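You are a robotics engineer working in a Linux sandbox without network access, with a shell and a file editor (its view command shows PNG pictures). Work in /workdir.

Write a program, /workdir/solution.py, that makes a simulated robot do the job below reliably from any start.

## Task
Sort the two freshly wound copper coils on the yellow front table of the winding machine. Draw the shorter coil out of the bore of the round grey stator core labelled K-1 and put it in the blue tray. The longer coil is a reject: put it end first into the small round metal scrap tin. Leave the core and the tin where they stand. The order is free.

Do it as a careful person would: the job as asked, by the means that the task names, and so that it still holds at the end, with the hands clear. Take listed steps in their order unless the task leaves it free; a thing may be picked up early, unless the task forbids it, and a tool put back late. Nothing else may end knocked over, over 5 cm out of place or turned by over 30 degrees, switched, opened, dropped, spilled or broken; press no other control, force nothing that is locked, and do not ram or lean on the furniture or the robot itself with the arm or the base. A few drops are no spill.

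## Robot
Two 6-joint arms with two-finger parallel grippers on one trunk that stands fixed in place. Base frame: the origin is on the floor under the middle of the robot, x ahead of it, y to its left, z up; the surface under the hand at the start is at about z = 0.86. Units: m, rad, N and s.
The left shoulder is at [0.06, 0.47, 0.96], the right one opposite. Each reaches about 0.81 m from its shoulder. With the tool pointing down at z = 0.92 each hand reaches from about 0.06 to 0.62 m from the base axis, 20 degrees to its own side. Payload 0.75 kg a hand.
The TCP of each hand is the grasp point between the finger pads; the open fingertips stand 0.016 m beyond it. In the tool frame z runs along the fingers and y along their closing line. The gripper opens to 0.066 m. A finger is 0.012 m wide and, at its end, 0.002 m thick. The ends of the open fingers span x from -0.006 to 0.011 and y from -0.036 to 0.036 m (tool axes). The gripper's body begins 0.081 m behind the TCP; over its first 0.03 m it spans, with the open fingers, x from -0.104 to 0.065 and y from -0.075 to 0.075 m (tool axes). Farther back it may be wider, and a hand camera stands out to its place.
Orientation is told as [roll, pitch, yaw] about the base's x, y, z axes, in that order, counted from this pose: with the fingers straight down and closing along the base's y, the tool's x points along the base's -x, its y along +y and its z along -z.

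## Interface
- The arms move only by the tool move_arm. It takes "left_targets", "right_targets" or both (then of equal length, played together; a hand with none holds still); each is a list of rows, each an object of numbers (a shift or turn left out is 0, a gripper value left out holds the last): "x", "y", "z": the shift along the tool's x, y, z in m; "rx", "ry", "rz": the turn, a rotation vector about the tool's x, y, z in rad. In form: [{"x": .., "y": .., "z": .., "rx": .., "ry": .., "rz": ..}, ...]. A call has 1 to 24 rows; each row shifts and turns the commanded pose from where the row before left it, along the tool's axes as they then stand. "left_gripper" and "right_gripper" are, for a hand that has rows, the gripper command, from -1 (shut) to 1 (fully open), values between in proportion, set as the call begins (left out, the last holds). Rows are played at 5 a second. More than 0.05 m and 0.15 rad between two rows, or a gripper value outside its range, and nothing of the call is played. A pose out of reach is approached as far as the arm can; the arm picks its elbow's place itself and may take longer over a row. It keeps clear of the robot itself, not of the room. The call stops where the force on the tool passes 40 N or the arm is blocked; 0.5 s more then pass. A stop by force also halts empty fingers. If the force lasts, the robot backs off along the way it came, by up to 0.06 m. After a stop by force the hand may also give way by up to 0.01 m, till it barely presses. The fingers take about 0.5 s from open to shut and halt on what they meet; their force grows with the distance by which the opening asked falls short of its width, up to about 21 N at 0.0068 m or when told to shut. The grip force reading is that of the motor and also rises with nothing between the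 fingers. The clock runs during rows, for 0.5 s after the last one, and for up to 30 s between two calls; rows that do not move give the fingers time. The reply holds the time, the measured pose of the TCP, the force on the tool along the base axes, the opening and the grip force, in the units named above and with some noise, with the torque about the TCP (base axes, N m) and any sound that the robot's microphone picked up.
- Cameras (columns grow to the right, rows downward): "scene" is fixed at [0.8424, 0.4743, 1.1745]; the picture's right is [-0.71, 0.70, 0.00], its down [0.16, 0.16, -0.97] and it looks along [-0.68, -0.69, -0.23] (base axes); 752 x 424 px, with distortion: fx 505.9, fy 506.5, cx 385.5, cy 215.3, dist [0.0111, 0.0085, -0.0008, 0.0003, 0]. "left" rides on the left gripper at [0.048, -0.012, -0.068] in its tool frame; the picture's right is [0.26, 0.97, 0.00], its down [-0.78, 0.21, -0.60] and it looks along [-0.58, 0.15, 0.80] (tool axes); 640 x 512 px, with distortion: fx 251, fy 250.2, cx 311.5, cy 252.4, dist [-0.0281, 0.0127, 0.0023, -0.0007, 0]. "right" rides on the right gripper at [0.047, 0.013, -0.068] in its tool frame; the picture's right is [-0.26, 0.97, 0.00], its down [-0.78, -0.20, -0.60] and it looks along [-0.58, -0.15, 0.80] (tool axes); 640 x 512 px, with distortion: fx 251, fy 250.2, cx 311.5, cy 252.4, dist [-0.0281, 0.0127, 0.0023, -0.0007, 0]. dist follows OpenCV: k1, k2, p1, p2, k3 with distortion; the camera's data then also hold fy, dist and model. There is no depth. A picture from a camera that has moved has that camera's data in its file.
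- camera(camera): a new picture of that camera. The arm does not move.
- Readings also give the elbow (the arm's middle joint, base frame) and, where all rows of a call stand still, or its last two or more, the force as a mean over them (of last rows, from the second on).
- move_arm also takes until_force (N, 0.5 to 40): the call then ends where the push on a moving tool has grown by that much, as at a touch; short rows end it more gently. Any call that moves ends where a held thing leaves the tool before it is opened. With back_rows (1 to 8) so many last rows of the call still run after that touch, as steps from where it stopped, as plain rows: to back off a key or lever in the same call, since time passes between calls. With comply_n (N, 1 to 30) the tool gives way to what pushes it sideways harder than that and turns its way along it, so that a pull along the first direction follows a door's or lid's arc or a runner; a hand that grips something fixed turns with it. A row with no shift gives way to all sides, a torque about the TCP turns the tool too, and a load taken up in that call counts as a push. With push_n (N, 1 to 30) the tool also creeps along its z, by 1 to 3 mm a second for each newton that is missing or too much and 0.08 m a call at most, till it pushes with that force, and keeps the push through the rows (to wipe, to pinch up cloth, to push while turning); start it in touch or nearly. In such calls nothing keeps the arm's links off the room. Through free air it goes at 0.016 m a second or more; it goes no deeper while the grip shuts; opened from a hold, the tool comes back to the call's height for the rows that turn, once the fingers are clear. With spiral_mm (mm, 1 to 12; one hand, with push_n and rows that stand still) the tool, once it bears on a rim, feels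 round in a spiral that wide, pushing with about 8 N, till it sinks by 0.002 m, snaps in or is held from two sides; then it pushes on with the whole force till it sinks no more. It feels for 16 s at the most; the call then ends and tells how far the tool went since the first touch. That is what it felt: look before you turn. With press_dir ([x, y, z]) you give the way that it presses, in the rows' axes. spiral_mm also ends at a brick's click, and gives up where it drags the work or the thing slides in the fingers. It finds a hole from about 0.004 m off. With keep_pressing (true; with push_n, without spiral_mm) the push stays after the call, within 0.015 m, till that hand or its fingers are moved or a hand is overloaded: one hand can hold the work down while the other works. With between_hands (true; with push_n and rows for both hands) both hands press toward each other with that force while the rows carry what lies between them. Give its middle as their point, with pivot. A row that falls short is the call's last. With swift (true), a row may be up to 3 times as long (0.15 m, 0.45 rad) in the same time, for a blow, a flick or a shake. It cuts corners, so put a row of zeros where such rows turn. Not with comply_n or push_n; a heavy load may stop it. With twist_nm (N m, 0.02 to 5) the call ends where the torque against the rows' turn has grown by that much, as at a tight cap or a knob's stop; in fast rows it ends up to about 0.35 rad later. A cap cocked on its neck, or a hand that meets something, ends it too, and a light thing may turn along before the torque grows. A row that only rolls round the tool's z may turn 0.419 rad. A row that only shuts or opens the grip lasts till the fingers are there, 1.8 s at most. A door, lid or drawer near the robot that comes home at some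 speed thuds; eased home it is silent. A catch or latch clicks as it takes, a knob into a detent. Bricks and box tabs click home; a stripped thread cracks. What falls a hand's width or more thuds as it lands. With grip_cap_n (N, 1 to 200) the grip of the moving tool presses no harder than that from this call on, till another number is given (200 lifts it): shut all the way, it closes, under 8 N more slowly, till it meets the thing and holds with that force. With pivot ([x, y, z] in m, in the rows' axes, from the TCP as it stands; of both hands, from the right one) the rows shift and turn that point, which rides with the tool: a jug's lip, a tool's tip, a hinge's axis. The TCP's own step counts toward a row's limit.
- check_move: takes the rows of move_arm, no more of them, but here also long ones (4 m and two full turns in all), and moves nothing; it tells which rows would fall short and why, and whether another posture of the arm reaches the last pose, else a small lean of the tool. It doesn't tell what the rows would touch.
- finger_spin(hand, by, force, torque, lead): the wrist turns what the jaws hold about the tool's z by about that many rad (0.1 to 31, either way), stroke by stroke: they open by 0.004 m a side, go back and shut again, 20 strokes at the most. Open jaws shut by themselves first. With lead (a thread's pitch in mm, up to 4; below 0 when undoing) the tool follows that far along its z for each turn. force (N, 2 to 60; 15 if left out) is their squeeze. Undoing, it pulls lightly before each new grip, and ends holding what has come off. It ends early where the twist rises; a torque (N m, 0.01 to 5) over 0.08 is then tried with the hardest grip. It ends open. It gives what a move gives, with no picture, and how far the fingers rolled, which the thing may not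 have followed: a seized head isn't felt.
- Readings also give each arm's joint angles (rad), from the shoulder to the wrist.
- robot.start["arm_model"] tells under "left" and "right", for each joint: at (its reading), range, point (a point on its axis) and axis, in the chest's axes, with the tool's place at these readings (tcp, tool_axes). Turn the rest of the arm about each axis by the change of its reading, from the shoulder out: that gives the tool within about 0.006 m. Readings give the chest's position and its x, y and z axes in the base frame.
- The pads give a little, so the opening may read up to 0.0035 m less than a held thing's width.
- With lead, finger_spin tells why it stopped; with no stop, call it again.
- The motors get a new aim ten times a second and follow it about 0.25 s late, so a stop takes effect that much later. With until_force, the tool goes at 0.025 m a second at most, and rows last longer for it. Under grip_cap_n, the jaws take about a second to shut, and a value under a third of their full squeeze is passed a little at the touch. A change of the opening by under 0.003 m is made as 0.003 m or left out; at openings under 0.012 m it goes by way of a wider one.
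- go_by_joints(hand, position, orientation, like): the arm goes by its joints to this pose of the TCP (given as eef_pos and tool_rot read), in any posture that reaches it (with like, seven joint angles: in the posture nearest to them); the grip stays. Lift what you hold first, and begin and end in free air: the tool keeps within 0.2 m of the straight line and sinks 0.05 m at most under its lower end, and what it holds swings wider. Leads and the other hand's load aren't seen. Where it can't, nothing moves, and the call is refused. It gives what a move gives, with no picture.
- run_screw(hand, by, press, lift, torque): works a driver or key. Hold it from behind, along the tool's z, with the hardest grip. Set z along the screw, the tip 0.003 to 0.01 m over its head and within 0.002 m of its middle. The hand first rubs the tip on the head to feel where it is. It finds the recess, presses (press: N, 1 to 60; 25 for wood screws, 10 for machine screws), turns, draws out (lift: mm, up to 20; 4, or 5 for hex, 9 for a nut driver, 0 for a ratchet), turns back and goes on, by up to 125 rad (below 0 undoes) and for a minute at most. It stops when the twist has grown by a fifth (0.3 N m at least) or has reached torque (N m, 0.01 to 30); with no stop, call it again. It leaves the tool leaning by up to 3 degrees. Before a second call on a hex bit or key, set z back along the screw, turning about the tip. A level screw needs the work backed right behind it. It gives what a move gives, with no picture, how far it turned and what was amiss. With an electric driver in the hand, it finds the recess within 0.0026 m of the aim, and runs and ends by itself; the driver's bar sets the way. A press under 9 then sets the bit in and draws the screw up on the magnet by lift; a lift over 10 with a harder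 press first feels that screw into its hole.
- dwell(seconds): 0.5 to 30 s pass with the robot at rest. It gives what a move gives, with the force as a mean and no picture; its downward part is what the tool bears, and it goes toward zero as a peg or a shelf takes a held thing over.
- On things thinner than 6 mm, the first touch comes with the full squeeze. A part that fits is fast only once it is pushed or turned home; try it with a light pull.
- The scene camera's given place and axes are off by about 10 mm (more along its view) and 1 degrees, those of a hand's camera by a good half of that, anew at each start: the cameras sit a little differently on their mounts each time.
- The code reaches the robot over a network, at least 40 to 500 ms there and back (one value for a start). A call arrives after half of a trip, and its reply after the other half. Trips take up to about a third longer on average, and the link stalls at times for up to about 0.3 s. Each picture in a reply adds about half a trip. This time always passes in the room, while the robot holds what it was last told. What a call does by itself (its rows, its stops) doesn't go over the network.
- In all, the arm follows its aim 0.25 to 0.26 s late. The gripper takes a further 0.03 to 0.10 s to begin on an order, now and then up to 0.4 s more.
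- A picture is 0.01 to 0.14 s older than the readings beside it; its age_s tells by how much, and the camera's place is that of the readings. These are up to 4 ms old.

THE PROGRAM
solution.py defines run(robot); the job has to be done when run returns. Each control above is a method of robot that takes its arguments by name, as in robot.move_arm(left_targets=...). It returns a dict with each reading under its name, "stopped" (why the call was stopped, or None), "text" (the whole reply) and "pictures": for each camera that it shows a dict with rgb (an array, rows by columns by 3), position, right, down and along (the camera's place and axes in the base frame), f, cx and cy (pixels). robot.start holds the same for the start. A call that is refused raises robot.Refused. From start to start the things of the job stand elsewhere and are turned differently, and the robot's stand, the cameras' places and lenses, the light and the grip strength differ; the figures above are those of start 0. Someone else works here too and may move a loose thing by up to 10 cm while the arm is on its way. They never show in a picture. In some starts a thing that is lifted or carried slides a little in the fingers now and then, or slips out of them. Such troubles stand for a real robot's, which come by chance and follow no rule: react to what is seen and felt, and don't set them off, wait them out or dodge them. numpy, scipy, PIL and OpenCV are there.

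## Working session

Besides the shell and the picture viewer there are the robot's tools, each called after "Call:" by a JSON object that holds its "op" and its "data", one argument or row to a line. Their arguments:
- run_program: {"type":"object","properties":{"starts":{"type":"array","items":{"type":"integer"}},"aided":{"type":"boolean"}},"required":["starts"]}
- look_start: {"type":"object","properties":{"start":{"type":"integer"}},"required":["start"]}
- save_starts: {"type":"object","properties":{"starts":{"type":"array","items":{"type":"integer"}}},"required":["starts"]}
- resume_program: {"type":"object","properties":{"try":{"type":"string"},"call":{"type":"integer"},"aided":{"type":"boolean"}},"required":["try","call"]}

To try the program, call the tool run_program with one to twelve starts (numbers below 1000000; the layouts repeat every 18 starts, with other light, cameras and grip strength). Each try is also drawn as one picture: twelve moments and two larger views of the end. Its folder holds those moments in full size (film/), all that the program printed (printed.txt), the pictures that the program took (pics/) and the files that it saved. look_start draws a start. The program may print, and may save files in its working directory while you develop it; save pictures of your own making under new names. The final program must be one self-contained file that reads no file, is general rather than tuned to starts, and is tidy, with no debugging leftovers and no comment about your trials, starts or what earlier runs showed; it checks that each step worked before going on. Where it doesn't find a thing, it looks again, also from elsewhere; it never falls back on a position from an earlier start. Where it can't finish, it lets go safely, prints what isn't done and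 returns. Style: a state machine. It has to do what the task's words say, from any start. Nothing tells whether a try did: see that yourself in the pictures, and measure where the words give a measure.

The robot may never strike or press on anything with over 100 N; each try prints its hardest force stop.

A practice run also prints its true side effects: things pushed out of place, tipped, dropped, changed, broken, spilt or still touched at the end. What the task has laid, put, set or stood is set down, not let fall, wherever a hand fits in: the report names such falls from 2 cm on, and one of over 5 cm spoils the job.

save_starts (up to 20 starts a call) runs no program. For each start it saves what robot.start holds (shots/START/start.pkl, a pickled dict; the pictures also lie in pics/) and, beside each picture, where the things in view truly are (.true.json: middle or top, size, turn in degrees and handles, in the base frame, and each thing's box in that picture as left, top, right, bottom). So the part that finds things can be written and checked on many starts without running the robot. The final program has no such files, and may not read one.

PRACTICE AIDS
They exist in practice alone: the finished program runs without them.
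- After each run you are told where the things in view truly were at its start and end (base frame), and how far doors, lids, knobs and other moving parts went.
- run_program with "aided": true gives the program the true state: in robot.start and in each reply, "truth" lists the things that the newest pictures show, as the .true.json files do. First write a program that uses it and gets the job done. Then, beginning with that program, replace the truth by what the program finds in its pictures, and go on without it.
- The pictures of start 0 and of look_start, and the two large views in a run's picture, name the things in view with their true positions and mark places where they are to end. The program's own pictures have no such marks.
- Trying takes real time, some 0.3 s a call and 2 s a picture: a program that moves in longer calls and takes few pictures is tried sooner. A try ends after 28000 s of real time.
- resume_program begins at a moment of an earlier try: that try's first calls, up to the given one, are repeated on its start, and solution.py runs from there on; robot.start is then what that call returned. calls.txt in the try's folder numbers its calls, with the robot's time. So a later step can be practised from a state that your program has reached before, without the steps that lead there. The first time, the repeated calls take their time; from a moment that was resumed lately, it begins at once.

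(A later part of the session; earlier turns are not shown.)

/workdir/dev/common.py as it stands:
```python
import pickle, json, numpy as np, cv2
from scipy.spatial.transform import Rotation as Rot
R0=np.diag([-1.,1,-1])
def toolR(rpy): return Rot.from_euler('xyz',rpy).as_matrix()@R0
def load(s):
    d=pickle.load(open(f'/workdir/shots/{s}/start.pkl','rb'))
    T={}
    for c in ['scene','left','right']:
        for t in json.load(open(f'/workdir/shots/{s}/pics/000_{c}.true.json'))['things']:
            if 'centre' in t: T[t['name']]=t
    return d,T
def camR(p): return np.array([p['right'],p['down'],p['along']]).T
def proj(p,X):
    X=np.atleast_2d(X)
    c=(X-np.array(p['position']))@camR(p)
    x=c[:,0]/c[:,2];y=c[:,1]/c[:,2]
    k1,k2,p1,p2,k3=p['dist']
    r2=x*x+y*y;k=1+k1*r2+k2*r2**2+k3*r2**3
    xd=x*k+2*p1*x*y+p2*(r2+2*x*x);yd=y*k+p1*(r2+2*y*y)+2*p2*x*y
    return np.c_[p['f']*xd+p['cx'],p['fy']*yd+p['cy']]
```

```bash
cd /workdir; ls runs/002_start1 runs/002_start1/pics; head -c 2500 runs/002_start1/printed.txt; cat runs/002_start1/calls.txt | cut -c1-200; python3 -c "
import pickle
L=pickle.load(open('runs/002_start1/log.pkl','rb'))
print(L[3]['text']); print(L[3].keys()); print(L[3]['truth'])
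"
```

```text
runs/002_start1:
calls.txt
film
film.png
log.pkl
pics
printed.txt
solution.py

runs/002_start1/pics:
000_left.json
000_left.png
000_right.json
000_right.png
000_scene.json
000_scene.png
025_left.json
025_left.png
['Refused', 'start']
left [0.28 0.25 1.1 ] [0, 0, 0] -> [ 0.0012 -0.0019 -0.0031] [0.69 0.92 0.22] None [] [9.3, -10.1, 6.5] 0.0659 2.2 3.03
time_s: 2.2
left_eef_pos: [0.2812, 0.2481, 1.0969]
left_tool_rot: [0.012, 0.016, 0.004]
left_ft_force: [9.3, -10.1, 6.5]
left_mean force: [9.29, -10.35, 7.71]
left_ft_torque: [0.35, 0.24, 0.03]
left_opening: 0.0659
left_grasp_force: 0.1
left_joint angles: [0.785, -0.134, 0.0, 1.6, 0.002, 1.696, 0.789]
left_elbow: [0.073, 0.457, 1.265]
right_eef_pos: [0.2644, -0.1189, 1.1013]
right_tool_rot: [-0.009, 0.007, 0.003]
right_ft_force: [-2.4, -4.7, -4.2]
right_mean force: [-2.77, -3.75, -4.24]
right_ft_torque: [0.22, -0.22, 0.0]
right_opening: 0.0659
right_grasp_force: 0.0
right_joint angles: [1.042, 0.185, 0.0, 1.194, 0.003, 1.773, 1.038]
right_elbow: [0.1172, -0.372, 1.244]
left joints allow a turn about the tool's z of: [3.84, -2.269]
chest position: [0.0, -0.0002, 0.96]
chest axes: [[1.0, 0.0, 0.0], [0.0, 1.0, 0.0], [0.0, 0.0, 1.0]]
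<class 'list'>
right [ 0.33 -0.15  1.1 ] [0, 20, 0] -> [-0.0015 -0.001   0.0024] [ 0.16 -0.18 -0.46] None [] [-19.3, -16.1, -14.5] 0.0659 4.1 2.51
right [ 0.4  -0.1   1.08] [0, 30, 0] -> [-0.0503 -0.035   0.0162] [ 0.48 -7.2   0.06] None [] [-23.5, -20.5, -16.0] 0.0 5.8 2.14
right [ 0.4  -0.1   1.02] [0, 30, 0] -> [-0.0407 -0.0317  0.0022] [-0.62 -5.88  0.08] None [] [22.9, 21.4, 8.0] 0.033 7.7 3.13
right [ 0.36 -0.12  1.02] [0, 0, 0] -> [-0.0399 -0.0336  0.0014] [-0.52 -6.24 -0.2 ] None [] [12.6, 15.5, 5.7] 0.0659 10.0 3.11
right [ 0.3  -0.12  1.02] [0, -30, 30] -> [-0.0401 -0.0339 -0.0037] [-0.65 -6.58 -0.17] None [] [4.6, 13.6, 3.3] 0.0659 12.7 3.48
right [ 0.3  -0.12  1.  ] [0, -50, 40] -> [-0.0369 -0.0338 -0.0011] [-0.53 -7.19 -0.51] None [] [4.6, 14.8, 0.8] 0.0659 15.0 4.1
right [ 0.36 -0.12  1.02] [0, 0, 0] -> [-0.0426 -0.0366  0.0101] [ 0.41 -7.22  0.14] None [] [-10.9, -13.0, -7.6] 0.0659 18.4 4.19
right [ 0.36 -0.12  1.05] [0, 0, 90] -> [-0.0455 -0.0366  0.0028] [-0.24 -6.59 -0.2 ] None [] [-3.4, -6.7, -6.8] 0.0659 22.5 6.07
right [ 0.38 -0.12  1.05] [0, 25, 170] -> [-0.0445 -0.0337  0.0035] [-0.58 -6.22 -0.51] None [] [9.1, 15.9, 4.9] 0.0659 26.6 5.38
right [ 0.36 -0.12  1.05] [0, 0, 90] -> [-0.0459 -0.035   0.0061] [ 0.   -6.76  0.07] None [] [-1.8, -2.1, -2.8] 0.0659 30.5 6.17
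right [ 0.3 -0.3  1.1] [0, 0, 0] -> [-0.05   -0.0334 -0.0016] [ 0.64 -6.82  0.21] None [] [8.7, 8.7, 7.1] 0.0659 34.7 5.32
left [0.33 0.08 1.08] [0, 20, 0] -> [ 0.0012 -0.0003  0.0063] [-0.92 -0.81  0.33] N1 2.2 s move_arm
2 4.1 s move_arm
3 5.8 s move_arm
4 7.7 s move_arm
5 10.0 s move_arm
6 12.7 s move_arm
7 15.0 s move_arm
8 18.4 s move_arm
9 22.5 s move_arm
10 26.6 s move_arm
11 30.5 s move_arm
12 34.7 s move_arm
13 37.2 s move_arm
14 38.4 s move_arm
15 41.4 s move_arm
16 43.9 s move_arm
17 47.0 s move_arm
18 47.5 s camera
19 48.1 s check_move
time_s: 5.8
left_eef_pos: [0.2811, 0.2485, 1.0968]
left_tool_rot: [0.012, 0.016, 0.005]
left_ft_force: [8.3, -8.6, 5.0]
left_ft_torque: [0.27, 0.16, 0.03]
left_opening: 0.0659
left_grasp_force: 0.1
left_joint angles: [0.785, -0.136, 0.0, 1.602, 0.003, 1.695, 0.789]
left_elbow: [0.073, 0.457, 1.265]
right_eef_pos: [0.3497, -0.135, 1.0962]
right_tool_rot: [0.009, 0.398, 0.005]
right_ft_force: [-23.5, -20.5, -16.0]
right_ft_torque: [0.16, -0.31, -0.15]
right_opening: 0.0
right_grasp_force: 25.8
right_joint angles: [0.738, 0.578, 0.0, 0.648, 0.333, 2.187, 0.89]
right_elbow: [0.2179, -0.3259, 1.1789]
right hand out of reach, approached as far as the arm can: row 1 (row 1: joint 5 at its end (1 is at the shoulder); short by 0.003 m and 0.0 rad)
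right joints allow a turn about the tool's z of: [2.094, -3.84]
chest position: [0.0, -0.0002, 0.96]
chest axes: [[1.0, 0.0, 0.0], [0.0, 1.0, 0.0], [0.0, 0.0, 1.0]]
dict_keys(['stopped', 'text', 'time_s', 'left_eef_pos', 'left_tool_rot', 'left_ft_force', 'left_ft_torque', 'left_opening', 'left_grasp_force', 'left_joint angles', 'left_elbow', 'right_eef_pos', 'right_tool_rot', 'right_ft_force', 'right_ft_torque', 'right_opening', 'right_grasp_force', 'right_joint angles', 'right_elbow', 'right hand out of reach, approached as far as the arm can', "right joints allow a turn about the tool's z of", 'chest position', 'chest axes', 'truth', 'pictures'])
[{'name': 'short copper coil', 'centre': [0.367, 0.07, 0.892], 'size': [0.033, 0.037, 0.072], 'yaw': -90.0, 'tilt': 15, 'foot_top_z': [0.852, 0.931]}, {'name': 'coil tray', 'top': [0.52, 0.1, 0.863], 'size': [0.17, 0.11], 'yaw': -92.0}, {'name': 'tall copper coil', 'centre': [0.39, -0.179, 0.876], 'size': [0.033, 0.037, 0.098], 'yaw': -90.0, 'tilt': 90, 'foot_top_z': [0.86, 0.893]}, {'name': 'scrap tin', 'centre': [0.524, -0.098, 0.887], 'size': [0.08, 0.08, 0.055], 'yaw': -151.0, 'tilt': 0, 'foot_top_z': [0.86, 0.915]}, {'name': 'bare stator core', 'centre': [0.37, 0.07, 0.88], 'size': [0.11, 0.11, 0.04], 'yaw': -90.0, 'tilt': 0, 'foot_top_z': [0.86, 0.9]}, {'name': 'start button', 'centre': [0.562, -0.335, 0.925], 'handles': [[0.562, -0.335, 0.929]], 'moves': 'slides', 'axis': [0.0, 0.0, -1.0], 'now': -0.0, 'shut_open': [0.0, 0.005]}, {'name': 'coil tray', 'centre': [0.52, 0.1, 0.874], 'size': [0.19, 0.13, 0.028], 'yaw': -90.0, 'tilt': 0, 'foot_top_z': [0.86, 0.888]}, {'name': 'station dial', 'centre': [0.622, -0.332, 0.926], 'handles': [[0.622, -0.332, 0.933]], 'moves': 'turns', 'axis': [0.0, 0.0, -1.0], 'pivot': [0.622, -0.332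, 0.915], 'now': 0.0, 'shut_open': [0.0, 150.0]}, {'name': 'turns dial', 'centre': [0.622, -0.407, 0.926], 'handles': [[0.622, -0.407, 0.933]], 'moves': 'turns', 'axis': [0.0, 0.0, -1.0], 'pivot': [0.622, -0.407, 0.915], 'now': 60.0, 'shut_open': [0.0, 120.0]}, {'name': 'sponge', 'centre': [0.63, 0.3, 0.876], 'corners': [[0.66, 0.255, 0.863], [0.66, 0.345, 0.863], [0.6, 0.345, 0.863], [0.6, 0.255, 0.889]], 'top_z': 0.892}]
```

```bash
cd /workdir/dev; cat > kin.py <<'EOF'
import numpy as np
from scipy.spatial.transform import Rotation as Rot
def rot(v):
    import cv2
    return cv2.Rodrigues(np.asarray(v,float))[0]
def rotvec(R): return Rot.from_matrix(R).as_rotvec()
class Kin:
    def __init__(s,start,h):
        m=start['arm_model'][h]
        s.use=[i for i,a in enumerate(m['axis']) if np.linalg.norm(a)>0.5]
        C=np.array(start['chest axes'],float).T; c=np.array(start['chest position'])
        s.at=np.array(m['at'])[s.use]; s.lim=np.array(m['range'])[s.use]
        s.pt=np.array(m['point'])[s.use]@C.T+c
        ax=np.array(m['axis'])[s.use]@C.T; s.ax=ax/np.linalg.norm(ax,axis=1)[:,None]
        s.tcp=C@np.array(m['tcp'])+c
        s.R=Rot.from_matrix(C@np.array(m['tool_axes']).T).as_matrix()
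    def fk(s,q):
        R=np.eye(3);t=np.zeros(3);P=[];A=[]
        for d,p,a in zip(q-s.at,s.pt,s.ax):
            P.append(R@p+t);A.append(R@a)
            Q=rot(a*d); t=t+R@(p-Q@p); R=R@Q
        return R@s.tcp+t,R@s.R,np.array(P),np.array(A)
    def ik(s,p,R,q,n=40):
        q=q.copy()
        for _ in range(n):
            p1,R1,P,A=s.fk(q)
            e=np.r_[p-p1,0.2*rotvec(R@R1.T)]
            if np.linalg.norm(e)<2e-4: return q
            J=np.r_[np.cross(A,p1-P).T,0.2*A.T]
            d=np.linalg.solve(J.T@J+1e-5*np.eye(6),J.T@e)
            q+=d*min(1,0.4/np.abs(d).max())
        return None
EOF
python3 -c "
from common import *; from kin import *
np.set_printoptions(precision=4,suppress=True,linewidth=200)
L=pickle.load(open('../runs/002_start1/log.pkl','rb'))
for h in ['left','right']:
  k=Kin(L[0],h)
  for r in L[::2]:
    q=np.array(r[h+'_joint angles'])[k.use]
    p,R,P,A=k.fk(q)
    print(h,q,p-r[h+'_eef_pos'],np.degrees(rotvec(R@toolR(r[h+'_tool_rot']).T)))
k=Kin(L[0],'right')
for x,y in [(0.34,-0.18),(0.39,-0.18),(0.44,-0.13),(0.44,-0.23)]:
  for pit in [30,20,0,-30]:
    print(x,y,pit,k.ik(np.array([x+0.03*np.sign(pit),y,0.877]),toolR(np.radians([0,pit,0])),k.at),k.ik(np.array([x+0.03*np.sign(pit),y,0.98]),toolR(np.radians([0,pit,0])),k.at))
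"
```

```text
left [1.042 0.169 1.215 0.    1.768 1.04 ] [-0.0001 -0.0003 -0.    ] [-0.0039  0.079  -0.0779]
left [ 0.785 -0.134  1.6    0.003  1.696  0.789] [ 0.0002 -0.0005  0.0001] [ 0.0219 -0.0233 -0.0363]
left [ 0.785 -0.136  1.602  0.003  1.695  0.789] [-0.     -0.0004  0.0001] [-0.0186 -0.0638 -0.0362]
left [ 0.784 -0.138  1.604  0.003  1.695  0.789] [-0.     -0.0001 -0.    ] [0.0954 0.0513 0.0195]
left [ 0.784 -0.14   1.604  0.003  1.693  0.789] [ 0.0002 -0.0004  0.0003] [-0.0092 -0.1106  0.0191]
left [ 0.784 -0.143  1.606  0.003  1.693  0.789] [-0.0001 -0.0003 -0.0001] [ 0.0643 -0.0359  0.0178]
left [ 0.784 -0.145  1.606  0.003  1.693  0.789] [-0.0002 -0.0002 -0.0001] [ 0.0977 -0.0592  0.0166]
left [0.848 0.747 0.403 0.342 2.204 1.021] [ 0.0001 -0.0003  0.0002] [-0.0056 -0.0667  0.0058]
left [ 1.203 -0.194  2.    -0.668  0.745  0.833] [-0.0003 -0.0005 -0.0004] [-0.0272  0.0738 -0.0914]
right [1.042 0.185 1.194 0.    1.773 1.038] [ 0.0004 -0.0004  0.0002] [ 0.0071 -0.0259 -0.0612]
right [0.757 0.405 0.902 0.274 2.07  0.867] [ 0.0001 -0.0003  0.0001] [ 0.0784 -0.0564 -0.027 ]
right [0.73  0.569 0.922 0.29  1.965 0.799] [-0.0002 -0.0002 -0.    ] [-0.0372 -0.0357  0.0534]
right [ 1.234 -0.206  2.07  -0.565  0.904  0.965] [-0.0002 -0.0004  0.0003] [-0.0138  0.0175  0.0073]
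right [ 0.93   0.103  1.55  -0.096  1.41   0.937] [-0.0001 -0.0004 -0.0007] [-0.0375  0.1093  0.0624]
right [ 1.091  0.061  1.614 -0.534  1.321 -1.768] [ 0.0001 -0.0001  0.0002] [ 0.0481  0.0647 -0.084 ]
right [ 0.679 -0.471  1.899 -0.066  1.614  0.668] [ 0.0002 -0.0003  0.0003] [-0.018  -0.0351  0.0067]
right [ 0.679 -0.471  1.902 -0.066  1.614  0.668] [0.0002 0.0002 0.0001] [-0.0117 -0.0155  0.0776]
right [ 0.677 -0.473  1.904 -0.065  1.616  0.668] [ 0.0003 -0.0003  0.0002] [-0.0382 -0.0048 -0.0364]
0.34 -0.18 30 [0.6162 0.6344 1.3346 0.2936 1.6119 0.5613] [0.6163 0.5351 1.1516 0.3087 1.8815 0.6464]
0.34 -0.18 20 [0.6545 0.5321 1.4633 0.2121 1.4312 0.5935] [0.6545 0.4313 1.2729 0.2123 1.716  0.6547]
0.34 -0.18 0 [0.8033 0.2979 1.8063 0.0006 1.038  0.8019] [0.8034 0.1738 1.6169 0.0005 1.3515 0.8022]
0.34 -0.18 -30 [ 1.0932  0.1431  2.1502 -0.7273  0.7299  1.6168] [ 1.0932 -0.0406  1.9837 -0.5499  1.0134  1.3448]
0.39 -0.18 30 [0.5631 0.7874 1.0516 0.2749 1.7507 0.5495] [0.5631 0.7277 0.8144 0.3034 2.0355 0.6385]
0.39 -0.18 20 [0.5956 0.6679 1.2214 0.1934 1.5462 0.5611] [0.5956 0.5955 0.9995 0.2004 1.835  0.6189]
0.39 -0.18 0 [0.7214 0.4018 1.6396 0.0005 1.1008 0.7201] [0.7214 0.2933 1.4457 0.0004 1.4033 0.7203]
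0.39 -0.18 -30 [ 0.9669  0.2111  2.0491 -0.6997  0.692   1.4723] [ 0.967   0.0394  1.8868 -0.5226  0.9675  1.2131]
0.44 -0.13 30 None None
0.44 -0.13 20 [0.6184 1.0223 0.5514 0.2081 1.8511 0.6465] None
0.44 -0.13 0 [0.7303 0.6273 1.2523 0.0005 1.2627 0.7291] [0.7302 0.5608 1.0189 0.0004 1.5626 0.7292]
0.44 -0.13 -30 [ 0.9367  0.3968  1.7509 -0.6189  0.7662  1.3401] [ 0.9368  0.2566  1.5912 -0.4909  1.0222  1.1378]
0.44 -0.23 30 [0.4405 0.8785 0.8788 0.2243 1.8594 0.4512] [0.4405 0.8649 0.5596 0.2635 2.1826 0.5401]
0.44 -0.23 20 [0.4656 0.7359 1.0969 0.1545 1.6235 0.4481] [0.4656 0.6832 0.8454 0.1645 1.9238 0.4973]
0.44 -0.23 0 [0.5638 0.4318 1.5901 0.0004 1.1204 0.5625] [0.5638 0.3281 1.3934 0.0003 1.4208 0.5627]
0.44 -0.23 -30 [ 0.765   0.196   2.0719 -0.6741  0.5872  1.2797] [ 0.7651  0.0217  1.9089 -0.4681  0.8734  1.0067]
```

```bash
cd /workdir; cat dev/kin.py > solution.py; cat >> solution.py <<'EOF'
import pickle, time
R0=np.diag([-1.,1,-1])
def toolR(rpy): return Rot.from_euler('xyz',rpy).as_matrix()@R0
def pose(head,tilt,flip):
    # fingers lean toward heading by tilt (deg); flip: camera on the far side
    R=rot([0,0,np.radians(head)])@rot([0,-np.radians(tilt),0])@R0
    return R@rot([0,0,np.pi]) if flip else R
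def run(robot):
    log=[('start',robot.start)]
    K={h:Kin(robot.start,h) for h in ('left','right')}
    Q={h:K[h].at.copy() for h in K}
    def go(h,p,R,grip=None,pic=True):
        k=K[h];q=k.ik(np.array(p),R,Q[h])
        if q is not None:
            q[5]=(q[5]+np.pi)%(2*np.pi)-np.pi
        if q is None or (q<k.lim[:,0]+.05).any() or (q>k.lim[:,1]-.05).any():
            print('skip',h,p,q);return
        n=1
        while True:
            P=[k.fk(Q[h]+(q-Q[h])*t)[:2] for t in np.linspace(0,1,n+1)]
            D=[np.r_[a[1].T@(b[0]-a[0]),rotvec(a[1].T@b[1])] for a,b in zip(P,P[1:])]
            if max(np.linalg.norm(d[:3]) for d in D)<0.04 and max(np.linalg.norm(d[3:]) for d in D)<0.14:break
            n+=1
        rows=[dict(zip(['x','y','z','rx','ry','rz'],map(float,d))) for d in D]+[{'x':0.0}]
        while rows:
            kw={h+'_targets':rows[:24]};rows=rows[24:]
            if grip is not None: kw[h+'_gripper']=grip
            r=robot.move_arm(**kw)
        Q[h]=q
        print(h,np.round(p,3),np.round(q,2),'->',np.round(np.array(r[h+'_eef_pos'])-p,4),np.round(np.degrees(rotvec(toolR(r[h+'_tool_rot'])@R.T)),2),r['stopped'],r[h+'_ft_force'],r[h+'_opening'],r['time_s'])
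        if pic:
            c=robot.camera(camera=h)
            log.append((h,r,c))
    T={t['name']:np.array(t['centre']) for t in robot.start['truth'] if 'centre' in t}
    c=T['bare stator core']; l=c+[0.02,-0.249,0]
    def at(o,dx,dy,z): return np.array([o[0]+dx,o[1]+dy,z])
    go('left',[0.25,0.28,1.1],pose(0,0,0),pic=False)
    go('right',at(l,-0.02,0.05,1.10),pose(0,0,0),-1)
    go('right',at(l,0,0.1,1.05),pose(0,-10,0),0)
    go('right',at(l,0,0.1,1.0),pose(0,0,0),1)
    go('right',at(l,-0.08,0.1,1.05),pose(30,30,0),1)
    go('right',at(l,0.0,0.08,1.10),pose(70,0,0))
    go('right',at(l,0.0,0.05,1.12),pose(0,25,1))
    go('right',at(l,0.0,0.05,1.05),pose(0,25,1))
    go('right',at(l,-0.02,0.0,1.0),pose(0,25,1))
    go('right',at(l,0.02,0.02,1.0),pose(0,25,1))
    go('right',at(l,-0.02,0.0,0.95),pose(0,25,1))
    go('right',at(l,-0.02,0.0,1.05),pose(0,25,1),pic=False)
    go('right',at(l,-0.05,0.0,1.05),pose(40,30,0))
    go('right',at(l,-0.05,0.0,1.0),pose(40,55,0))
    go('right',[0.25,-0.28,1.1],pose(0,0,0),pic=False)
    go('left',at(c,0,-0.02,1.10),pose(0,0,0),-1)
    go('left',at(c,0,-0.02,1.04),pose(0,-10,0),0)
    go('left',at(c,-0.02,0,1.0),pose(0,0,0),1)
    go('left',at(c,-0.05,0.03,1.03),pose(-40,25,0),1)
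    go('left',at(c,0,0.0,1.08),pose(-80,0,0),1)
    go('left',at(c,0.02,0,1.10),pose(0,25,1),1)
    go('left',at(c,0.02,0,1.02),pose(0,25,1),1)
    pickle.dump(log,open('log.pkl','wb'))
EOF
```

```text
(no output)
```

Call:
{"op": "run_program", "data": {
  "starts": [1,2,3,9],
  "aided": true
}}

```text
start 1: the program ran to its end; ended at 58 s after 35 calls; force stops 0; side effects: none; picture: runs/003_start1/film.png
truly, at the start (base frame, m): short copper coil middle [0.367, 0.07, 0.892], turned -90.0 degrees; coil tray top [0.52, 0.1, 0.863], turned -92.0 degrees; tall copper coil middle [0.39, -0.179, 0.876], turned -90.0 degrees; scrap tin middle [0.524, -0.098, 0.887], turned -151.0 degrees; bare stator core middle [0.37, 0.07, 0.88], turned -90.0 degrees; coil tray middle [0.52, 0.1, 0.874], turned -90.0 degrees; start button middle [0.562, -0.335, 0.925], slid to -0.0 (shut 0.0, open 0.005); station dial middle [0.622, -0.332, 0.926], turned to 0.0 degrees (shut 0.0, open 150.0)
truly, at the end (base frame, m): short copper coil middle [0.367, 0.07, 0.892], turned -90.0 degrees; coil tray top [0.52, 0.1, 0.863], turned -92.0 degrees; tall copper coil middle [0.39, -0.179, 0.876], turned -90.0 degrees; scrap tin middle [0.524, -0.098, 0.887], turned -151.0 degrees; bare stator core middle [0.37, 0.07, 0.88], turned -90.0 degrees; coil tray middle [0.52, 0.1, 0.874], turned -90.0 degrees; start button middle [0.562, -0.335, 0.925], slid to -0.0 (shut 0.0, open 0.005); index button middle [0.562, -0.41, 0.925], slid to -0.0 (shut 0.0, open 0.005); reset button middle [0.562, -0.485, 0.925], slid to -0.0 (shut 0.0, open 0.005); station dial middle [0.622, -0.332, 0.926], turned to 0.0 degrees (shut 0.0, open 150.0); turns dial middle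 [0.622, -0.407, 0.926], turned to 60.0 degrees (shut 0.0, open 120.0)
truly, parts that move: start button slides from 0 (shut) to 5 (open) mm: -0 at the start, -0 to -0 on the way, -0 at the end; station dial turns from 0 (shut) to 150 (open) degrees: 0 at the start, 0 to 0 on the way, 0 at the end; turns dial turns from 0 (shut) to 120 (open) degrees: 60 at the start, 60 to 60 on the way, 60 at the end; forms switch turns from 0 (shut) to 90 (open) degrees: 0 at the start, 0 to 0 on the way, 0 at the end; air valve turns from 0 (shut) to 90 (open) degrees: 90 at the start, 90 to 90 on the way, 90 at the end; index button slides from 0 (shut) to 5 (open) mm: -0 at the start, -0 to -0 on the way, -0 at the end; reset button slides from 0 (shut) to 5 (open) mm: -0 at the start, -0 to -0 on the way, -0 at the end
0.0054] [ 0.52 -0.11  0.17] None [-0.3, -0.9, 4.6] 0.0659 6.2
right [ 0.31  -0.079  1.05 ] [ 1.12  0.07  1.61 -0.33  1.04  0.71] -> [ 0.0013  0.002  -0.0083] [-0.98  0.8  -0.46] None [8.2, 16.2, 4.8] 0.0659 9.3
right [ 0.39  -0.099  1.1  ] [ 0.84  0.66  0.43 -0.    2.05 -0.38] -> [-0.0016 -0.0004  0.0024] [ 0.07 -0.15 -0.1 ] None [-19.6, -21.2, -15.7] 0.0659 12.8
right [ 0.39  -0.129  1.12 ] [ 0.95  0.23  1.13 -0.35  1.52 -2.22] -> [ 0.0024  0.0024 -0.0106] [-0.73  1.22 -0.42] None [14.8, 20.1, 10.6] 0.0659 17.9
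right [ 0.39  -0.129  1.05 ] [ 0.95  0.21  1.4  -0.37  1.29 -2.14] -> [-0.0001  0.003  -0.0108] [-0.89  1.16 -0.2 ] None [12.7, 18.2, 5.1] 0.0659 20.1
right [ 0.37  -0.179  1.   ] [ 0.91  0.06  1.76 -0.39  1.07 -2.09] -> [ 0.0003  0.0048 -0.008 ] [-0.63  0.99  0.09] None [10.4, 15.7, 3.1] 0.0659 22.4
right [ 0.41  -0.159  1.   ] [ 0.86  0.19  1.59 -0.37  1.1  -2.15] -> [-0.002   0.0015  0.0004] [ 0.36  0.13 -0.04] None [-12.0, -13.1, -5.4] 0.0659 24.5
right [ 0.37  -0.179  0.95 ] [ 0.91  0.11  1.87 -0.43  0.93 -2.01] -> [ 0.0016  0.0017 -0.0085] [-0.73  0.99 -0.36] None [11.4, 14.3, 1.0] 0.0659 26.7
right [ 0.37  -0.179  1.05 ] [ 0.91  0.03  1.63 -0.36  1.22 -2.15] -> [-0.0004  0.0018 -0.0146] [-1.31  0.99 -0.16] None [0.0, -0.1, -9.3] 0.0659 29.2
right [ 0.34  -0.179  1.05 ] [ 0.84 -0.17  1.88 -0.09  0.91  0.18] -> [ 0.0017  0.0016 -0.0054] [-0.61  0.8   0.14] None [9.3, 12.0, 4.3] 0.0659 34.1
right [ 0.34  -0.179  1.   ] [ 0.88 -0.25  2.35 -1.01  0.17  1.1 ] -> [ 0.0026 -0.0004 -0.0034] [-0.4   0.33 -0.38] None [10.9, 10.8, 0.7] 0.0659 37.1
right [ 0.25 -0.28  1.1 ] [ 0.79 -0.29  1.74  0.    1.69  0.78] -> [-0.0001  0.0014 -0.0049] [-0.69  0.69 -0.11] None [0.8, 1.5, -9.4] 0.0659 41.1
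skip left [0.37 0.05 1.1 ] None
skip left [0.37 0.05 1.04] None
left [0.35 0.07 1.  ] [0.94 0.49 1.07 0.   1.58 0.94] -> [-0.0019  0.0044  0.0022] [-0.11  0.17 -0.11] None [-11.6, 17.1, -4.6] 0.0659 43.7
left [0.32 0.1  1.03] [ 1.02  0.05  1.67 -0.16  1.01  0.37] -> [ 0.0014 -0.0004 -0.0098] [1.02 0.97 0.19] None [9.7, -16.5, 2.6] 0.0659 46.9
left [0.37 0.07 1.08] [ 0.91  0.66  0.51 -0.    1.98 -0.49] -> [-0.0007  0.0002  0.0032] [-0.32 -0.47  0.25] None [-10.1, 12.3, -7.6] 0.0659 50.1
left [0.39 0.07 1.1 ] [ 1.02  0.42  0.9  -0.37  1.57 -2.17] -> [ 0.0023 -0.003  -0.0143] [1.25 0.99 0.42] None [15.3, -23.5, 10.7] 0.0659 54.9
left [0.39 0.07 1.02] [ 1.02  0.39  1.23 -0.38  1.31 -2.06] -> [ 0.0018 -0.0015 -0.0146] [1.46 0.99 0.17] None [12.4, -20.7, 3.7] 0.0659 57.3

start 2: the program ran to its end; ended at 57 s after 37 calls; force stops 0; side effects: none; picture: runs/003_start2/film.png
truly, at the start (base frame, m): short copper coil middle [0.367, 0.12, 0.892], turned -90.0 degrees; coil tray top [0.52, 0.15, 0.863], turned -92.0 degrees; tall copper coil middle [0.39, -0.129, 0.876], turned -90.0 degrees; scrap tin middle [0.371, -0.025, 0.887], turned -109.0 degrees; bare stator core middle [0.37, 0.12, 0.88], turned -90.0 degrees; coil tray middle [0.52, 0.15, 0.874], turned -90.0 degrees; start button middle [0.562, -0.285, 0.925], slid to -0.0 (shut 0.0, open 0.005); station dial middle [0.622, -0.282, 0.926], turned to 0.0 degrees (shut 0.0, open 150.0); sponge middle [0.63, 0.35, 0.876]
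truly, at the end (base frame, m): short copper coil middle [0.367, 0.12, 0.892], turned -90.0 degrees; coil tray top [0.52, 0.15, 0.863], turned -92.0 degrees; tall copper coil middle [0.39, -0.129, 0.876], turned -90.0 degrees; scrap tin middle [0.371, -0.025, 0.887], turned -109.0 degrees; bare stator core middle [0.37, 0.12, 0.88], turned -90.0 degrees; coil tray middle [0.52, 0.15, 0.874], turned -90.0 degrees; start button middle [0.562, -0.285, 0.925], slid to -0.0 (shut 0.0, open 0.005); sponge middle [0.63, 0.35, 0.876]; index button middle [0.562, -0.36, 0.925], slid to -0.0 (shut 0.0, open 0.005); reset button middle [0.562, -0.435, 0.925], slid to -0.0 (shut 0.0, open 0.005); station dial middle [0.622, -0.282, 0.926], turned to 0.0 degrees (shut 0.0, open 150.0); turns dial middle [0.622, -0.357, 0.926], turned to 60.0 degrees (shut 0.0, open 120.0); forms switch middle [0.622, -0.432, 0.926], turned to 0.0 degrees (shut 0.0, open 90.0); air valve middle [0.294, -0.39, 0.675], turned to 90.0 degrees (shut 0.0, open 90.0)
truly, parts that move: start button slides from 0 (shut) to 5 (open) mm: -0 at the start, -0 to -0 on the way, -0 at the end; station dial turns from 0 (shut) to 150 (open) degrees: 0 at the start, 0 to 0 on the way, 0 at the end; turns dial turns from 0 (shut) to 120 (open) degrees: 60 at the start, 60 to 60 on the way, 60 at the end; reset button slides from 0 (shut) to 5 (open) mm: -0 at the start, -0 to -0 on the way, -0 at the end; index button slides from 0 (shut) to 5 (open) mm: -0 at the start, -0 to -0 on the way, -0 at the end; air valve turns from 0 (shut) to 90 (open) degrees: 90 at the start, 90 to 90 on the way, 90 at the end; forms switch turns from 0 (shut) to 90 (open) degrees: 0 at the start, 0 to 0 on the way, 0 at the end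; emergency stop slides from 0 (shut) to 9 (open) mm: 0 at the start, 0 to 0 on the way, 0 at the end
.17  0.22  1.4  -0.34  1.11  0.74] -> [ 0.0019  0.0009 -0.0112] [-1.14  0.77 -0.43] None [7.6, 17.9, 4.0] 0.0657 8.3
skip right [ 0.39  -0.049  1.1  ] None
right [ 0.39  -0.079  1.12 ] [ 1.01  0.42  0.85 -0.37  1.63 -2.2 ] -> [-0.0025 -0.0005  0.0034] [0.57 0.02 0.06] None [-12.4, -18.7, -13.1] 0.0657 14.1
right [ 0.39  -0.079  1.05 ] [ 1.01  0.36  1.17 -0.37  1.38 -2.1 ] -> [-0.0003  0.0022 -0.0115] [-1.2   1.1  -0.11] None [12.4, 20.6, 5.7] 0.0657 16.1
right [ 0.37  -0.129  1.   ] [ 0.99  0.19  1.59 -0.4   1.14 -2.03] -> [-0.0031  0.004  -0.0096] [-0.94  0.99  0.06] None [7.8, 15.0, 1.6] 0.0657 18.1
right [ 0.41  -0.109  1.   ] [ 0.94  0.32  1.4  -0.38  1.18 -2.1 ] -> [-0.0046  0.0001  0.0032] [ 0.47 -0.04  0.13] None [-10.5, -12.5, -5.0] 0.0657 20.2
right [ 0.37  -0.129  0.95 ] [ 0.99  0.24  1.7  -0.43  1.   -1.96] -> [ 0.0003  0.0002 -0.0074] [-0.94  0.99 -0.34] None [10.1, 14.5, -0.2] 0.0657 22.1
right [ 0.37  -0.129  1.05 ] [ 0.99  0.17  1.45 -0.38  1.29 -2.09] -> [-0.0007 -0.001  -0.0116] [-1.25  0.93 -0.19] None [1.5, 1.0, -8.1] 0.0657 24.5
right [ 0.34  -0.129  1.05 ] [ 0.94 -0.04  1.75 -0.15  0.93  0.3 ] -> [ 0.      0.0018 -0.0069] [-0.66  0.47  0.39] None [6.7, 10.6, -0.9] 0.0657 29.5
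right [ 0.34  -0.129  1.   ] [ 0.99 -0.12  2.22 -1.16  0.26  1.31] -> [ 0.0016  0.001  -0.0031] [-0.53  0.37 -0.36] None [7.5, 11.6, -1.3] 0.0657 32.4
right [ 0.25 -0.28  1.1 ] [ 0.79 -0.29  1.74  0.    1.69  0.78] -> [ 0.     -0.0014 -0.0067] [-0.4   0.69 -0.11] None [-0.5, 2.2, -8.5] 0.0657 36.5
left [0.37 0.1  1.1 ] [0.87 0.54 0.65 0.   1.95 0.87] -> [0.0001 0.0031 0.0021] [-0.   -0.11 -0.11] None [-15.3, 21.5, -15.3] 0.0 39.0
left [0.37 0.1  1.04] [0.82 0.56 0.82 0.13 1.87 0.85] -> [-0.0005 -0.0014  0.0071] [-0.51 -0.49 -0.08] None [3.0, -4.6, 7.1] 0.0331 41.1
left [0.35 0.12 1.  ] [0.88 0.34 1.31 0.   1.49 0.88] -> [ 0.0023 -0.0004 -0.011 ] [ 0.92  1.03 -0.01] None [13.1, -15.2, 3.4] 0.0661 43.2
left [0.32 0.15 1.03] [ 0.94 -0.08  1.83 -0.12  0.97  0.29] -> [ 0.0028 -0.0012 -0.0057] [0.72 0.54 0.5 ] None [9.0, -11.3, 3.9] 0.0661 46.3
left [0.37 0.12 1.08] [ 0.85  0.41  0.92 -0.    1.8  -0.55] -> [-0.0012  0.0001  0.0013] [ 0.02 -0.11  0.3 ] None [-15.5, 16.2, -12.0] 0.0661 49.3
left [0.39 0.12 1.1 ] [ 0.96  0.25  1.18 -0.36  1.46 -2.19] -> [ 0.0021 -0.0018 -0.0103] [0.99 0.99 0.47] None [13.1, -16.7, 8.7] 0.0661 53.8
left [0.39 0.12 1.02] [ 0.96  0.24  1.45 -0.38  1.21 -2.09] -> [ 0.0014 -0.0024 -0.0087] [ 1.1   0.81 -0.34] None [8.9, -15.4, 4.5] 0.0661 56.0

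start 3: the program ran to its end; ended at 46 s after 41 calls; force stops 0; side effects: none; picture: runs/003_start3/film.png
truly, at the start (base frame, m): short copper coil middle [0.317, 0.07, 0.892], turned -90.0 degrees; coil tray top [0.47, 0.1, 0.863], turned -92.0 degrees; tall copper coil middle [0.34, -0.179, 0.876], turned -90.0 degrees; scrap tin middle [0.341, -0.071, 0.887], turned 119.0 degrees; bare stator core middle [0.32, 0.07, 0.88], turned -90.0 degrees; coil tray middle [0.47, 0.1, 0.874], turned -90.0 degrees; start button middle [0.512, -0.335, 0.925], slid to -0.0 (shut 0.0, open 0.005); station dial middle [0.572, -0.332, 0.926], turned to 0.0 degrees (shut 0.0, open 150.0); index button middle [0.512, -0.41, 0.925], slid to -0.0 (shut 0.0, open 0.005); turns dial middle [0.572, -0.407, 0.926], turned to 60.0 degrees (shut 0.0, open 120.0); reset button middle [0.512, -0.485, 0.925], slid to -0.0 (shut 0.0, open 0.005); sponge middle [0.58, 0.3, 0.876]; forms switch middle [0.572, -0.482, 0.926], turned to 0.0 degrees (shut 0.0, open 90.0)
truly, at the end (base frame, m): short copper coil middle [0.317, 0.07, 0.892], turned -90.0 degrees; coil tray top [0.47, 0.1, 0.863], turned -92.0 degrees; tall copper coil middle [0.34, -0.179, 0.876], turned -90.0 degrees; scrap tin middle [0.341, -0.071, 0.887], turned 119.0 degrees; bare stator core middle [0.32, 0.07, 0.88], turned -90.0 degrees; coil tray middle [0.47, 0.1, 0.874], turned -90.0 degrees; start button middle [0.512, -0.335, 0.925], slid to -0.0 (shut 0.0, open 0.005); index button middle [0.512, -0.41, 0.925], slid to -0.0 (shut 0.0, open 0.005); station dial middle [0.572, -0.332, 0.926], turned to 0.0 degrees (shut 0.0, open 150.0); reset button middle [0.512, -0.485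, 0.925], slid to -0.0 (shut 0.0, open 0.005); turns dial middle [0.572, -0.407, 0.926], turned to 60.0 degrees (shut 0.0, open 120.0); forms switch middle [0.572, -0.482, 0.926], turned to 0.0 degrees (shut 0.0, open 90.0)
truly, parts that move: start button slides from 0 (shut) to 5 (open) mm: -0 at the start, -0 to -0 on the way, -0 at the end; station dial turns from 0 (shut) to 150 (open) degrees: 0 at the start, 0 to 0 on the way, 0 at the end; index button slides from 0 (shut) to 5 (open) mm: -0 at the start, -0 to -0 on the way, -0 at the end; turns dial turns from 0 (shut) to 120 (open) degrees: 60 at the start, 60 to 60 on the way, 60 at the end; reset button slides from 0 (shut) to 5 (open) mm: -0 at the start, -0 to -0 on the way, -0 at the end; forms switch turns from 0 (shut) to 90 (open) degrees: 0 at the start, 0 to 0 on the way, 0 at the end
1, 5.8] 0.066 7.8
right [ 0.34  -0.099  1.1  ] [ 0.92  0.43  0.83 -0.    1.88 -0.3 ] -> [-0.0021 -0.      0.0022] [ 0.23 -0.21  0.07] None [-14.8, -18.5, -13.5] 0.066 10.3
right [ 0.34  -0.129  1.12 ] [ 1.05  0.13  1.27 -0.38  1.52 -2.11] -> [ 0.0005  0.0031 -0.0083] [-0.83  0.71 -0.47] None [10.9, 16.5, 10.6] 0.066 14.2
right [ 0.34  -0.129  1.05 ] [ 1.05  0.12  1.52 -0.39  1.3  -2.02] -> [-0.0005  0.0025 -0.0077] [-0.99  0.7  -0.08] None [8.9, 16.5, 5.2] 0.066 15.5
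right [ 0.32  -0.179  1.   ] [ 1.03 -0.03  1.87 -0.42  1.1  -1.96] -> [-0.0004  0.002  -0.0043] [-0.73  0.48 -0.02] None [7.7, 13.8, 2.6] 0.066 16.8
right [ 0.36  -0.159  1.   ] [ 0.97  0.09  1.72 -0.4   1.1  -2.03] -> [-0.0024 -0.0033  0.0004] [-0.1   0.02 -0.25] None [-9.9, -11.5, -2.8] 0.066 18.1
right [ 0.32  -0.179  0.95 ] [ 1.03  0.03  1.98 -0.46  0.95 -1.88] -> [ 0.0015 -0.001  -0.0058] [-0.73  0.48 -0.31] None [8.1, 13.6, 0.4] 0.066 19.4
right [ 0.32  -0.179  1.05 ] [ 1.03 -0.06  1.74 -0.39  1.25 -2.03] -> [-0.0027 -0.0015 -0.0077] [-1.35  0.42 -0.25] None [0.5, -0.2, -10.5] 0.066 20.9
right [ 0.29  -0.179  1.05 ] [ 0.98 -0.27  1.98 -0.17  0.93  0.34] -> [ 0.0005  0.0009 -0.0029] [-0.73  0.18  0.02] None [9.5, 10.5, 6.8] 0.066 25.6
right [ 0.29  -0.179  1.   ] [ 1.06 -0.35  2.44 -1.17  0.32  1.36] -> [ 0.002  -0.0008 -0.0019] [-0.37 -0.02 -0.14] None [6.1, 12.0, 2.4] 0.066 27.7
right [ 0.25 -0.28  1.1 ] [ 0.79 -0.29  1.74  0.    1.69  0.78] -> [-0.003  -0.002   0.0005] [ 0.4  -0.4   0.23] None [-7.0, -6.9, -11.4] 0.066 31.1
left [0.32 0.05 1.1 ] [1.02 0.63 0.49 0.   2.03 1.02] -> [-0.0006  0.0028  0.0023] [-0.4  -0.11 -0.  ] None [-15.1, 24.3, -16.7] 0.0 33.5
left [0.32 0.05 1.04] [0.96 0.61 0.75 0.15 1.88 1.  ] -> [-0.0002 -0.0006  0.0007] [-0.17 -0.32  0.03] None [6.4, -11.5, 7.8] 0.033 34.8
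left [0.3  0.07 1.  ] [1.03 0.38 1.24 0.   1.52 1.03] -> [ 0.0013 -0.0009 -0.0098] [ 1.03  1.03 -0.01] None [12.7, -19.6, 4.7] 0.066 36.1
left [0.27 0.1  1.03] [ 1.14 -0.03  1.76 -0.21  1.01  0.52] -> [ 0.0014 -0.0011 -0.0067] [0.81 0.4  0.35] None [8.0, -15.0, 4.7] 0.066 38.4
left [0.32 0.07 1.08] [ 0.99  0.46  0.84 -0.    1.83 -0.4 ] -> [-0.0013  0.0003  0.0022] [-0.2  -0.21  0.19] None [-14.2, 20.6, -13.5] 0.066 40.7
left [0.34 0.07 1.1 ] [ 1.12  0.32  1.07 -0.39  1.55 -2.06] -> [ 0.0023 -0.0026 -0.0106] [0.99 0.82 0.66] None [11.4, -21.9, 9.1] 0.066 44.5
left [0.34 0.07 1.02] [ 1.12  0.3   1.36 -0.41  1.3  -1.95] -> [ 0.0006 -0.0022 -0.0106] [1.1  0.7  0.24] None [9.9, -18.5, 4.0] 0.066 46.0

start 9: the program ran to its end; ended at 44 s after 35 calls; force stops 0; side effects: none; picture: runs/003_start9/film.png
truly, at the start (base frame, m): short copper coil middle [0.367, 0.07, 0.892], turned -90.0 degrees; coil tray top [0.517, 0.163, 0.863], turned 89.0 degrees; tall copper coil middle [0.39, -0.179, 0.876], turned -90.0 degrees; scrap tin middle [0.494, -0.005, 0.887], turned 103.0 degrees; bare stator core middle [0.37, 0.07, 0.88], turned -90.0 degrees; coil tray middle [0.517, 0.163, 0.874], turned 91.0 degrees; start button middle [0.562, -0.335, 0.925], slid to -0.0 (shut 0.0, open 0.005)
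truly, at the end (base frame, m): short copper coil middle [0.367, 0.07, 0.892], turned -90.0 degrees; coil tray top [0.517, 0.163, 0.863], turned 89.0 degrees; tall copper coil middle [0.39, -0.179, 0.876], turned -90.0 degrees; scrap tin middle [0.494, -0.005, 0.887], turned 103.0 degrees; bare stator core middle [0.37, 0.07, 0.88], turned -90.0 degrees; coil tray middle [0.517, 0.163, 0.874], turned 91.0 degrees; sponge middle [0.63, 0.3, 0.876]; start button middle [0.562, -0.335, 0.925], slid to -0.0 (shut 0.0, open 0.005); index button middle [0.562, -0.41, 0.925], slid to -0.0 (shut 0.0, open 0.005); reset button middle [0.562, -0.485, 0.925], slid to -0.0 (shut 0.0, open 0.005); station dial middle [0.622, -0.332, 0.926], turned to 0.0 degrees (shut 0.0, open 150.0); turns dial middle [0.622, -0.407, 0.926], turned to 60.0 degrees (shut 0.0, open 120.0)
truly, parts that move: start button slides from 0 (shut) to 5 (open) mm: -0 at the start, -0 to -0 on the way, -0 at the end; station dial turns from 0 (shut) to 150 (open) degrees: 0 at the start, 0 to 0 on the way, 0 at the end; index button slides from 0 (shut) to 5 (open) mm: -0 at the start, -0 to -0 on the way, -0 at the end; turns dial turns from 0 (shut) to 120 (open) degrees: 60 at the start, 60 to 60 on the way, 60 at the end; reset button slides from 0 (shut) to 5 (open) mm: -0 at the start, -0 to -0 on the way, -0 at the end
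0018  0.0043] [ 0.8  -0.11  0.17] None [2.4, 2.0, 5.9] 0.0653 4.8
right [ 0.31  -0.079  1.05 ] [ 1.12  0.07  1.61 -0.33  1.04  0.71] -> [ 0.0012  0.0023 -0.0075] [-0.83  0.55 -0.46] None [8.0, 15.4, 3.9] 0.0653 7.0
right [ 0.39  -0.099  1.1  ] [ 0.84  0.66  0.43 -0.    2.05 -0.38] -> [-0.001   0.0015  0.0048] [ 0.19 -0.31 -0.33] None [-11.6, -13.0, -9.3] 0.0653 9.7
right [ 0.39  -0.129  1.12 ] [ 0.95  0.23  1.13 -0.35  1.52 -2.22] -> [ 0.0034  0.0023 -0.0099] [-0.73  1.22 -0.42] None [11.9, 16.0, 8.7] 0.0653 13.7
right [ 0.39  -0.129  1.05 ] [ 0.95  0.21  1.4  -0.37  1.29 -2.14] -> [ 0.0014  0.0038 -0.0086] [-0.99  0.88 -0.07] None [12.2, 16.0, 5.2] 0.0653 15.0
right [ 0.37  -0.179  1.   ] [ 0.91  0.06  1.76 -0.39  1.07 -2.09] -> [ 0.0003  0.0027 -0.0067] [-0.73  0.82  0.27] None [8.1, 13.7, 2.1] 0.0653 16.4
right [ 0.41  -0.159  1.   ] [ 0.86  0.19  1.59 -0.37  1.1  -2.15] -> [-0.0021 -0.0012  0.0017] [ 0.36 -0.1   0.08] None [-10.1, -11.4, -4.9] 0.0653 17.8
right [ 0.37  -0.179  0.95 ] [ 0.91  0.11  1.87 -0.43  0.93 -2.01] -> [-0.0001  0.0015 -0.0089] [-0.84  0.82 -0.18] None [10.0, 12.4, -1.1] 0.0653 19.2
right [ 0.37  -0.179  1.05 ] [ 0.91  0.03  1.63 -0.36  1.22 -2.15] -> [ 0.0015  0.0031 -0.0111] [-0.99  0.88 -0.13] None [1.4, 0.0, -7.8] 0.0653 20.8
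right [ 0.34  -0.179  1.05 ] [ 0.84 -0.17  1.88 -0.09  0.91  0.18] -> [ 0.0016  0.0019 -0.0045] [-0.35  0.72  0.22] None [8.3, 10.5, 4.2] 0.0653 25.5
right [ 0.34  -0.179  1.   ] [ 0.88 -0.25  2.35 -1.01  0.17  1.1 ] -> [ 0.003   0.0001 -0.0041] [-0.33  0.39 -0.29] None [8.4, 10.0, -0.1] 0.0653 27.6
right [ 0.25 -0.28  1.1 ] [ 0.79 -0.29  1.74  0.    1.69  0.78] -> [ 0.0013  0.0001 -0.0038] [-0.4   0.57  0.  ] None [-1.2, 1.7, -7.9] 0.0653 30.8
skip left [0.37 0.05 1.1 ] None
skip left [0.37 0.05 1.04] None
left [0.35 0.07 1.  ] [0.94 0.49 1.07 0.   1.58 0.94] -> [-0.0024  0.0042  0.0035] [-0.11  0.4  -0.23] None [-13.4, 19.2, -6.8] 0.066 33.1
left [0.32 0.1  1.03] [ 1.02  0.05  1.67 -0.16  1.01  0.37] -> [ 0.0009 -0.0019 -0.0077] [0.79 0.79 0.63] None [10.8, -15.8, 4.3] 0.066 35.5
left [0.37 0.07 1.08] [ 0.91  0.66  0.51 -0.    1.98 -0.49] -> [-0.001   0.0007  0.0037] [-0.56 -0.1   0.07] None [-19.2, 25.3, -16.3] 0.066 37.9
left [0.39 0.07 1.1 ] [ 1.02  0.42  0.9  -0.37  1.57 -2.17] -> [ 0.0034 -0.0033 -0.0133] [1.1  1.11 0.29] None [13.6, -19.2, 8.9] 0.066 41.7
left [0.39 0.07 1.02] [ 1.02  0.39  1.22 -0.38  1.31 -2.06] -> [ 0.001  -0.002  -0.0129] [ 1.26  1.1  -0.04] None [13.3, -21.8, 4.4] 0.066 43.3
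```

```bash
cd /workdir; cat >> dev/common.py <<'EOF'
def montage(ims,path,cols=4,scale=1.0):
    ims=[cv2.resize(i,None,fx=scale,fy=scale,interpolation=cv2.INTER_AREA if scale<1 else cv2.INTER_CUBIC) if scale!=1 else i for i in ims]
    h=max(i.shape[0] for i in ims);w=max(i.shape[1] for i in ims)
    rows=(len(ims)+cols-1)//cols
    M=np.zeros((rows*h,cols*w,3),np.uint8)
    for k,i in enumerate(ims):
        if i.ndim==2:i=np.dstack([i]*3)
        M[k//cols*h:k//cols*h+i.shape[0],k%cols*w:k%cols*w+i.shape[1]]=i
    cv2.imwrite(path,M[...,::-1])
EOF
cd dev; python3 -c "
from common import *
L=pickle.load(open('../runs/003_start2/log.pkl','rb'))
montage([c['pictures'][h]['rgb'] for h,r,c in L[1:]],'../pics/z.png',5,0.6)
h,r,c=L[7]; print([(t['name'],t.get('box')) for t in c['truth']]); print(c['text'])
"
```

```text
[('short copper coil', None), ('coil tray', None), ('tall copper coil', None), ('scrap tin', None), ('bare stator core', None), ('coil tray', None)]
taken
```

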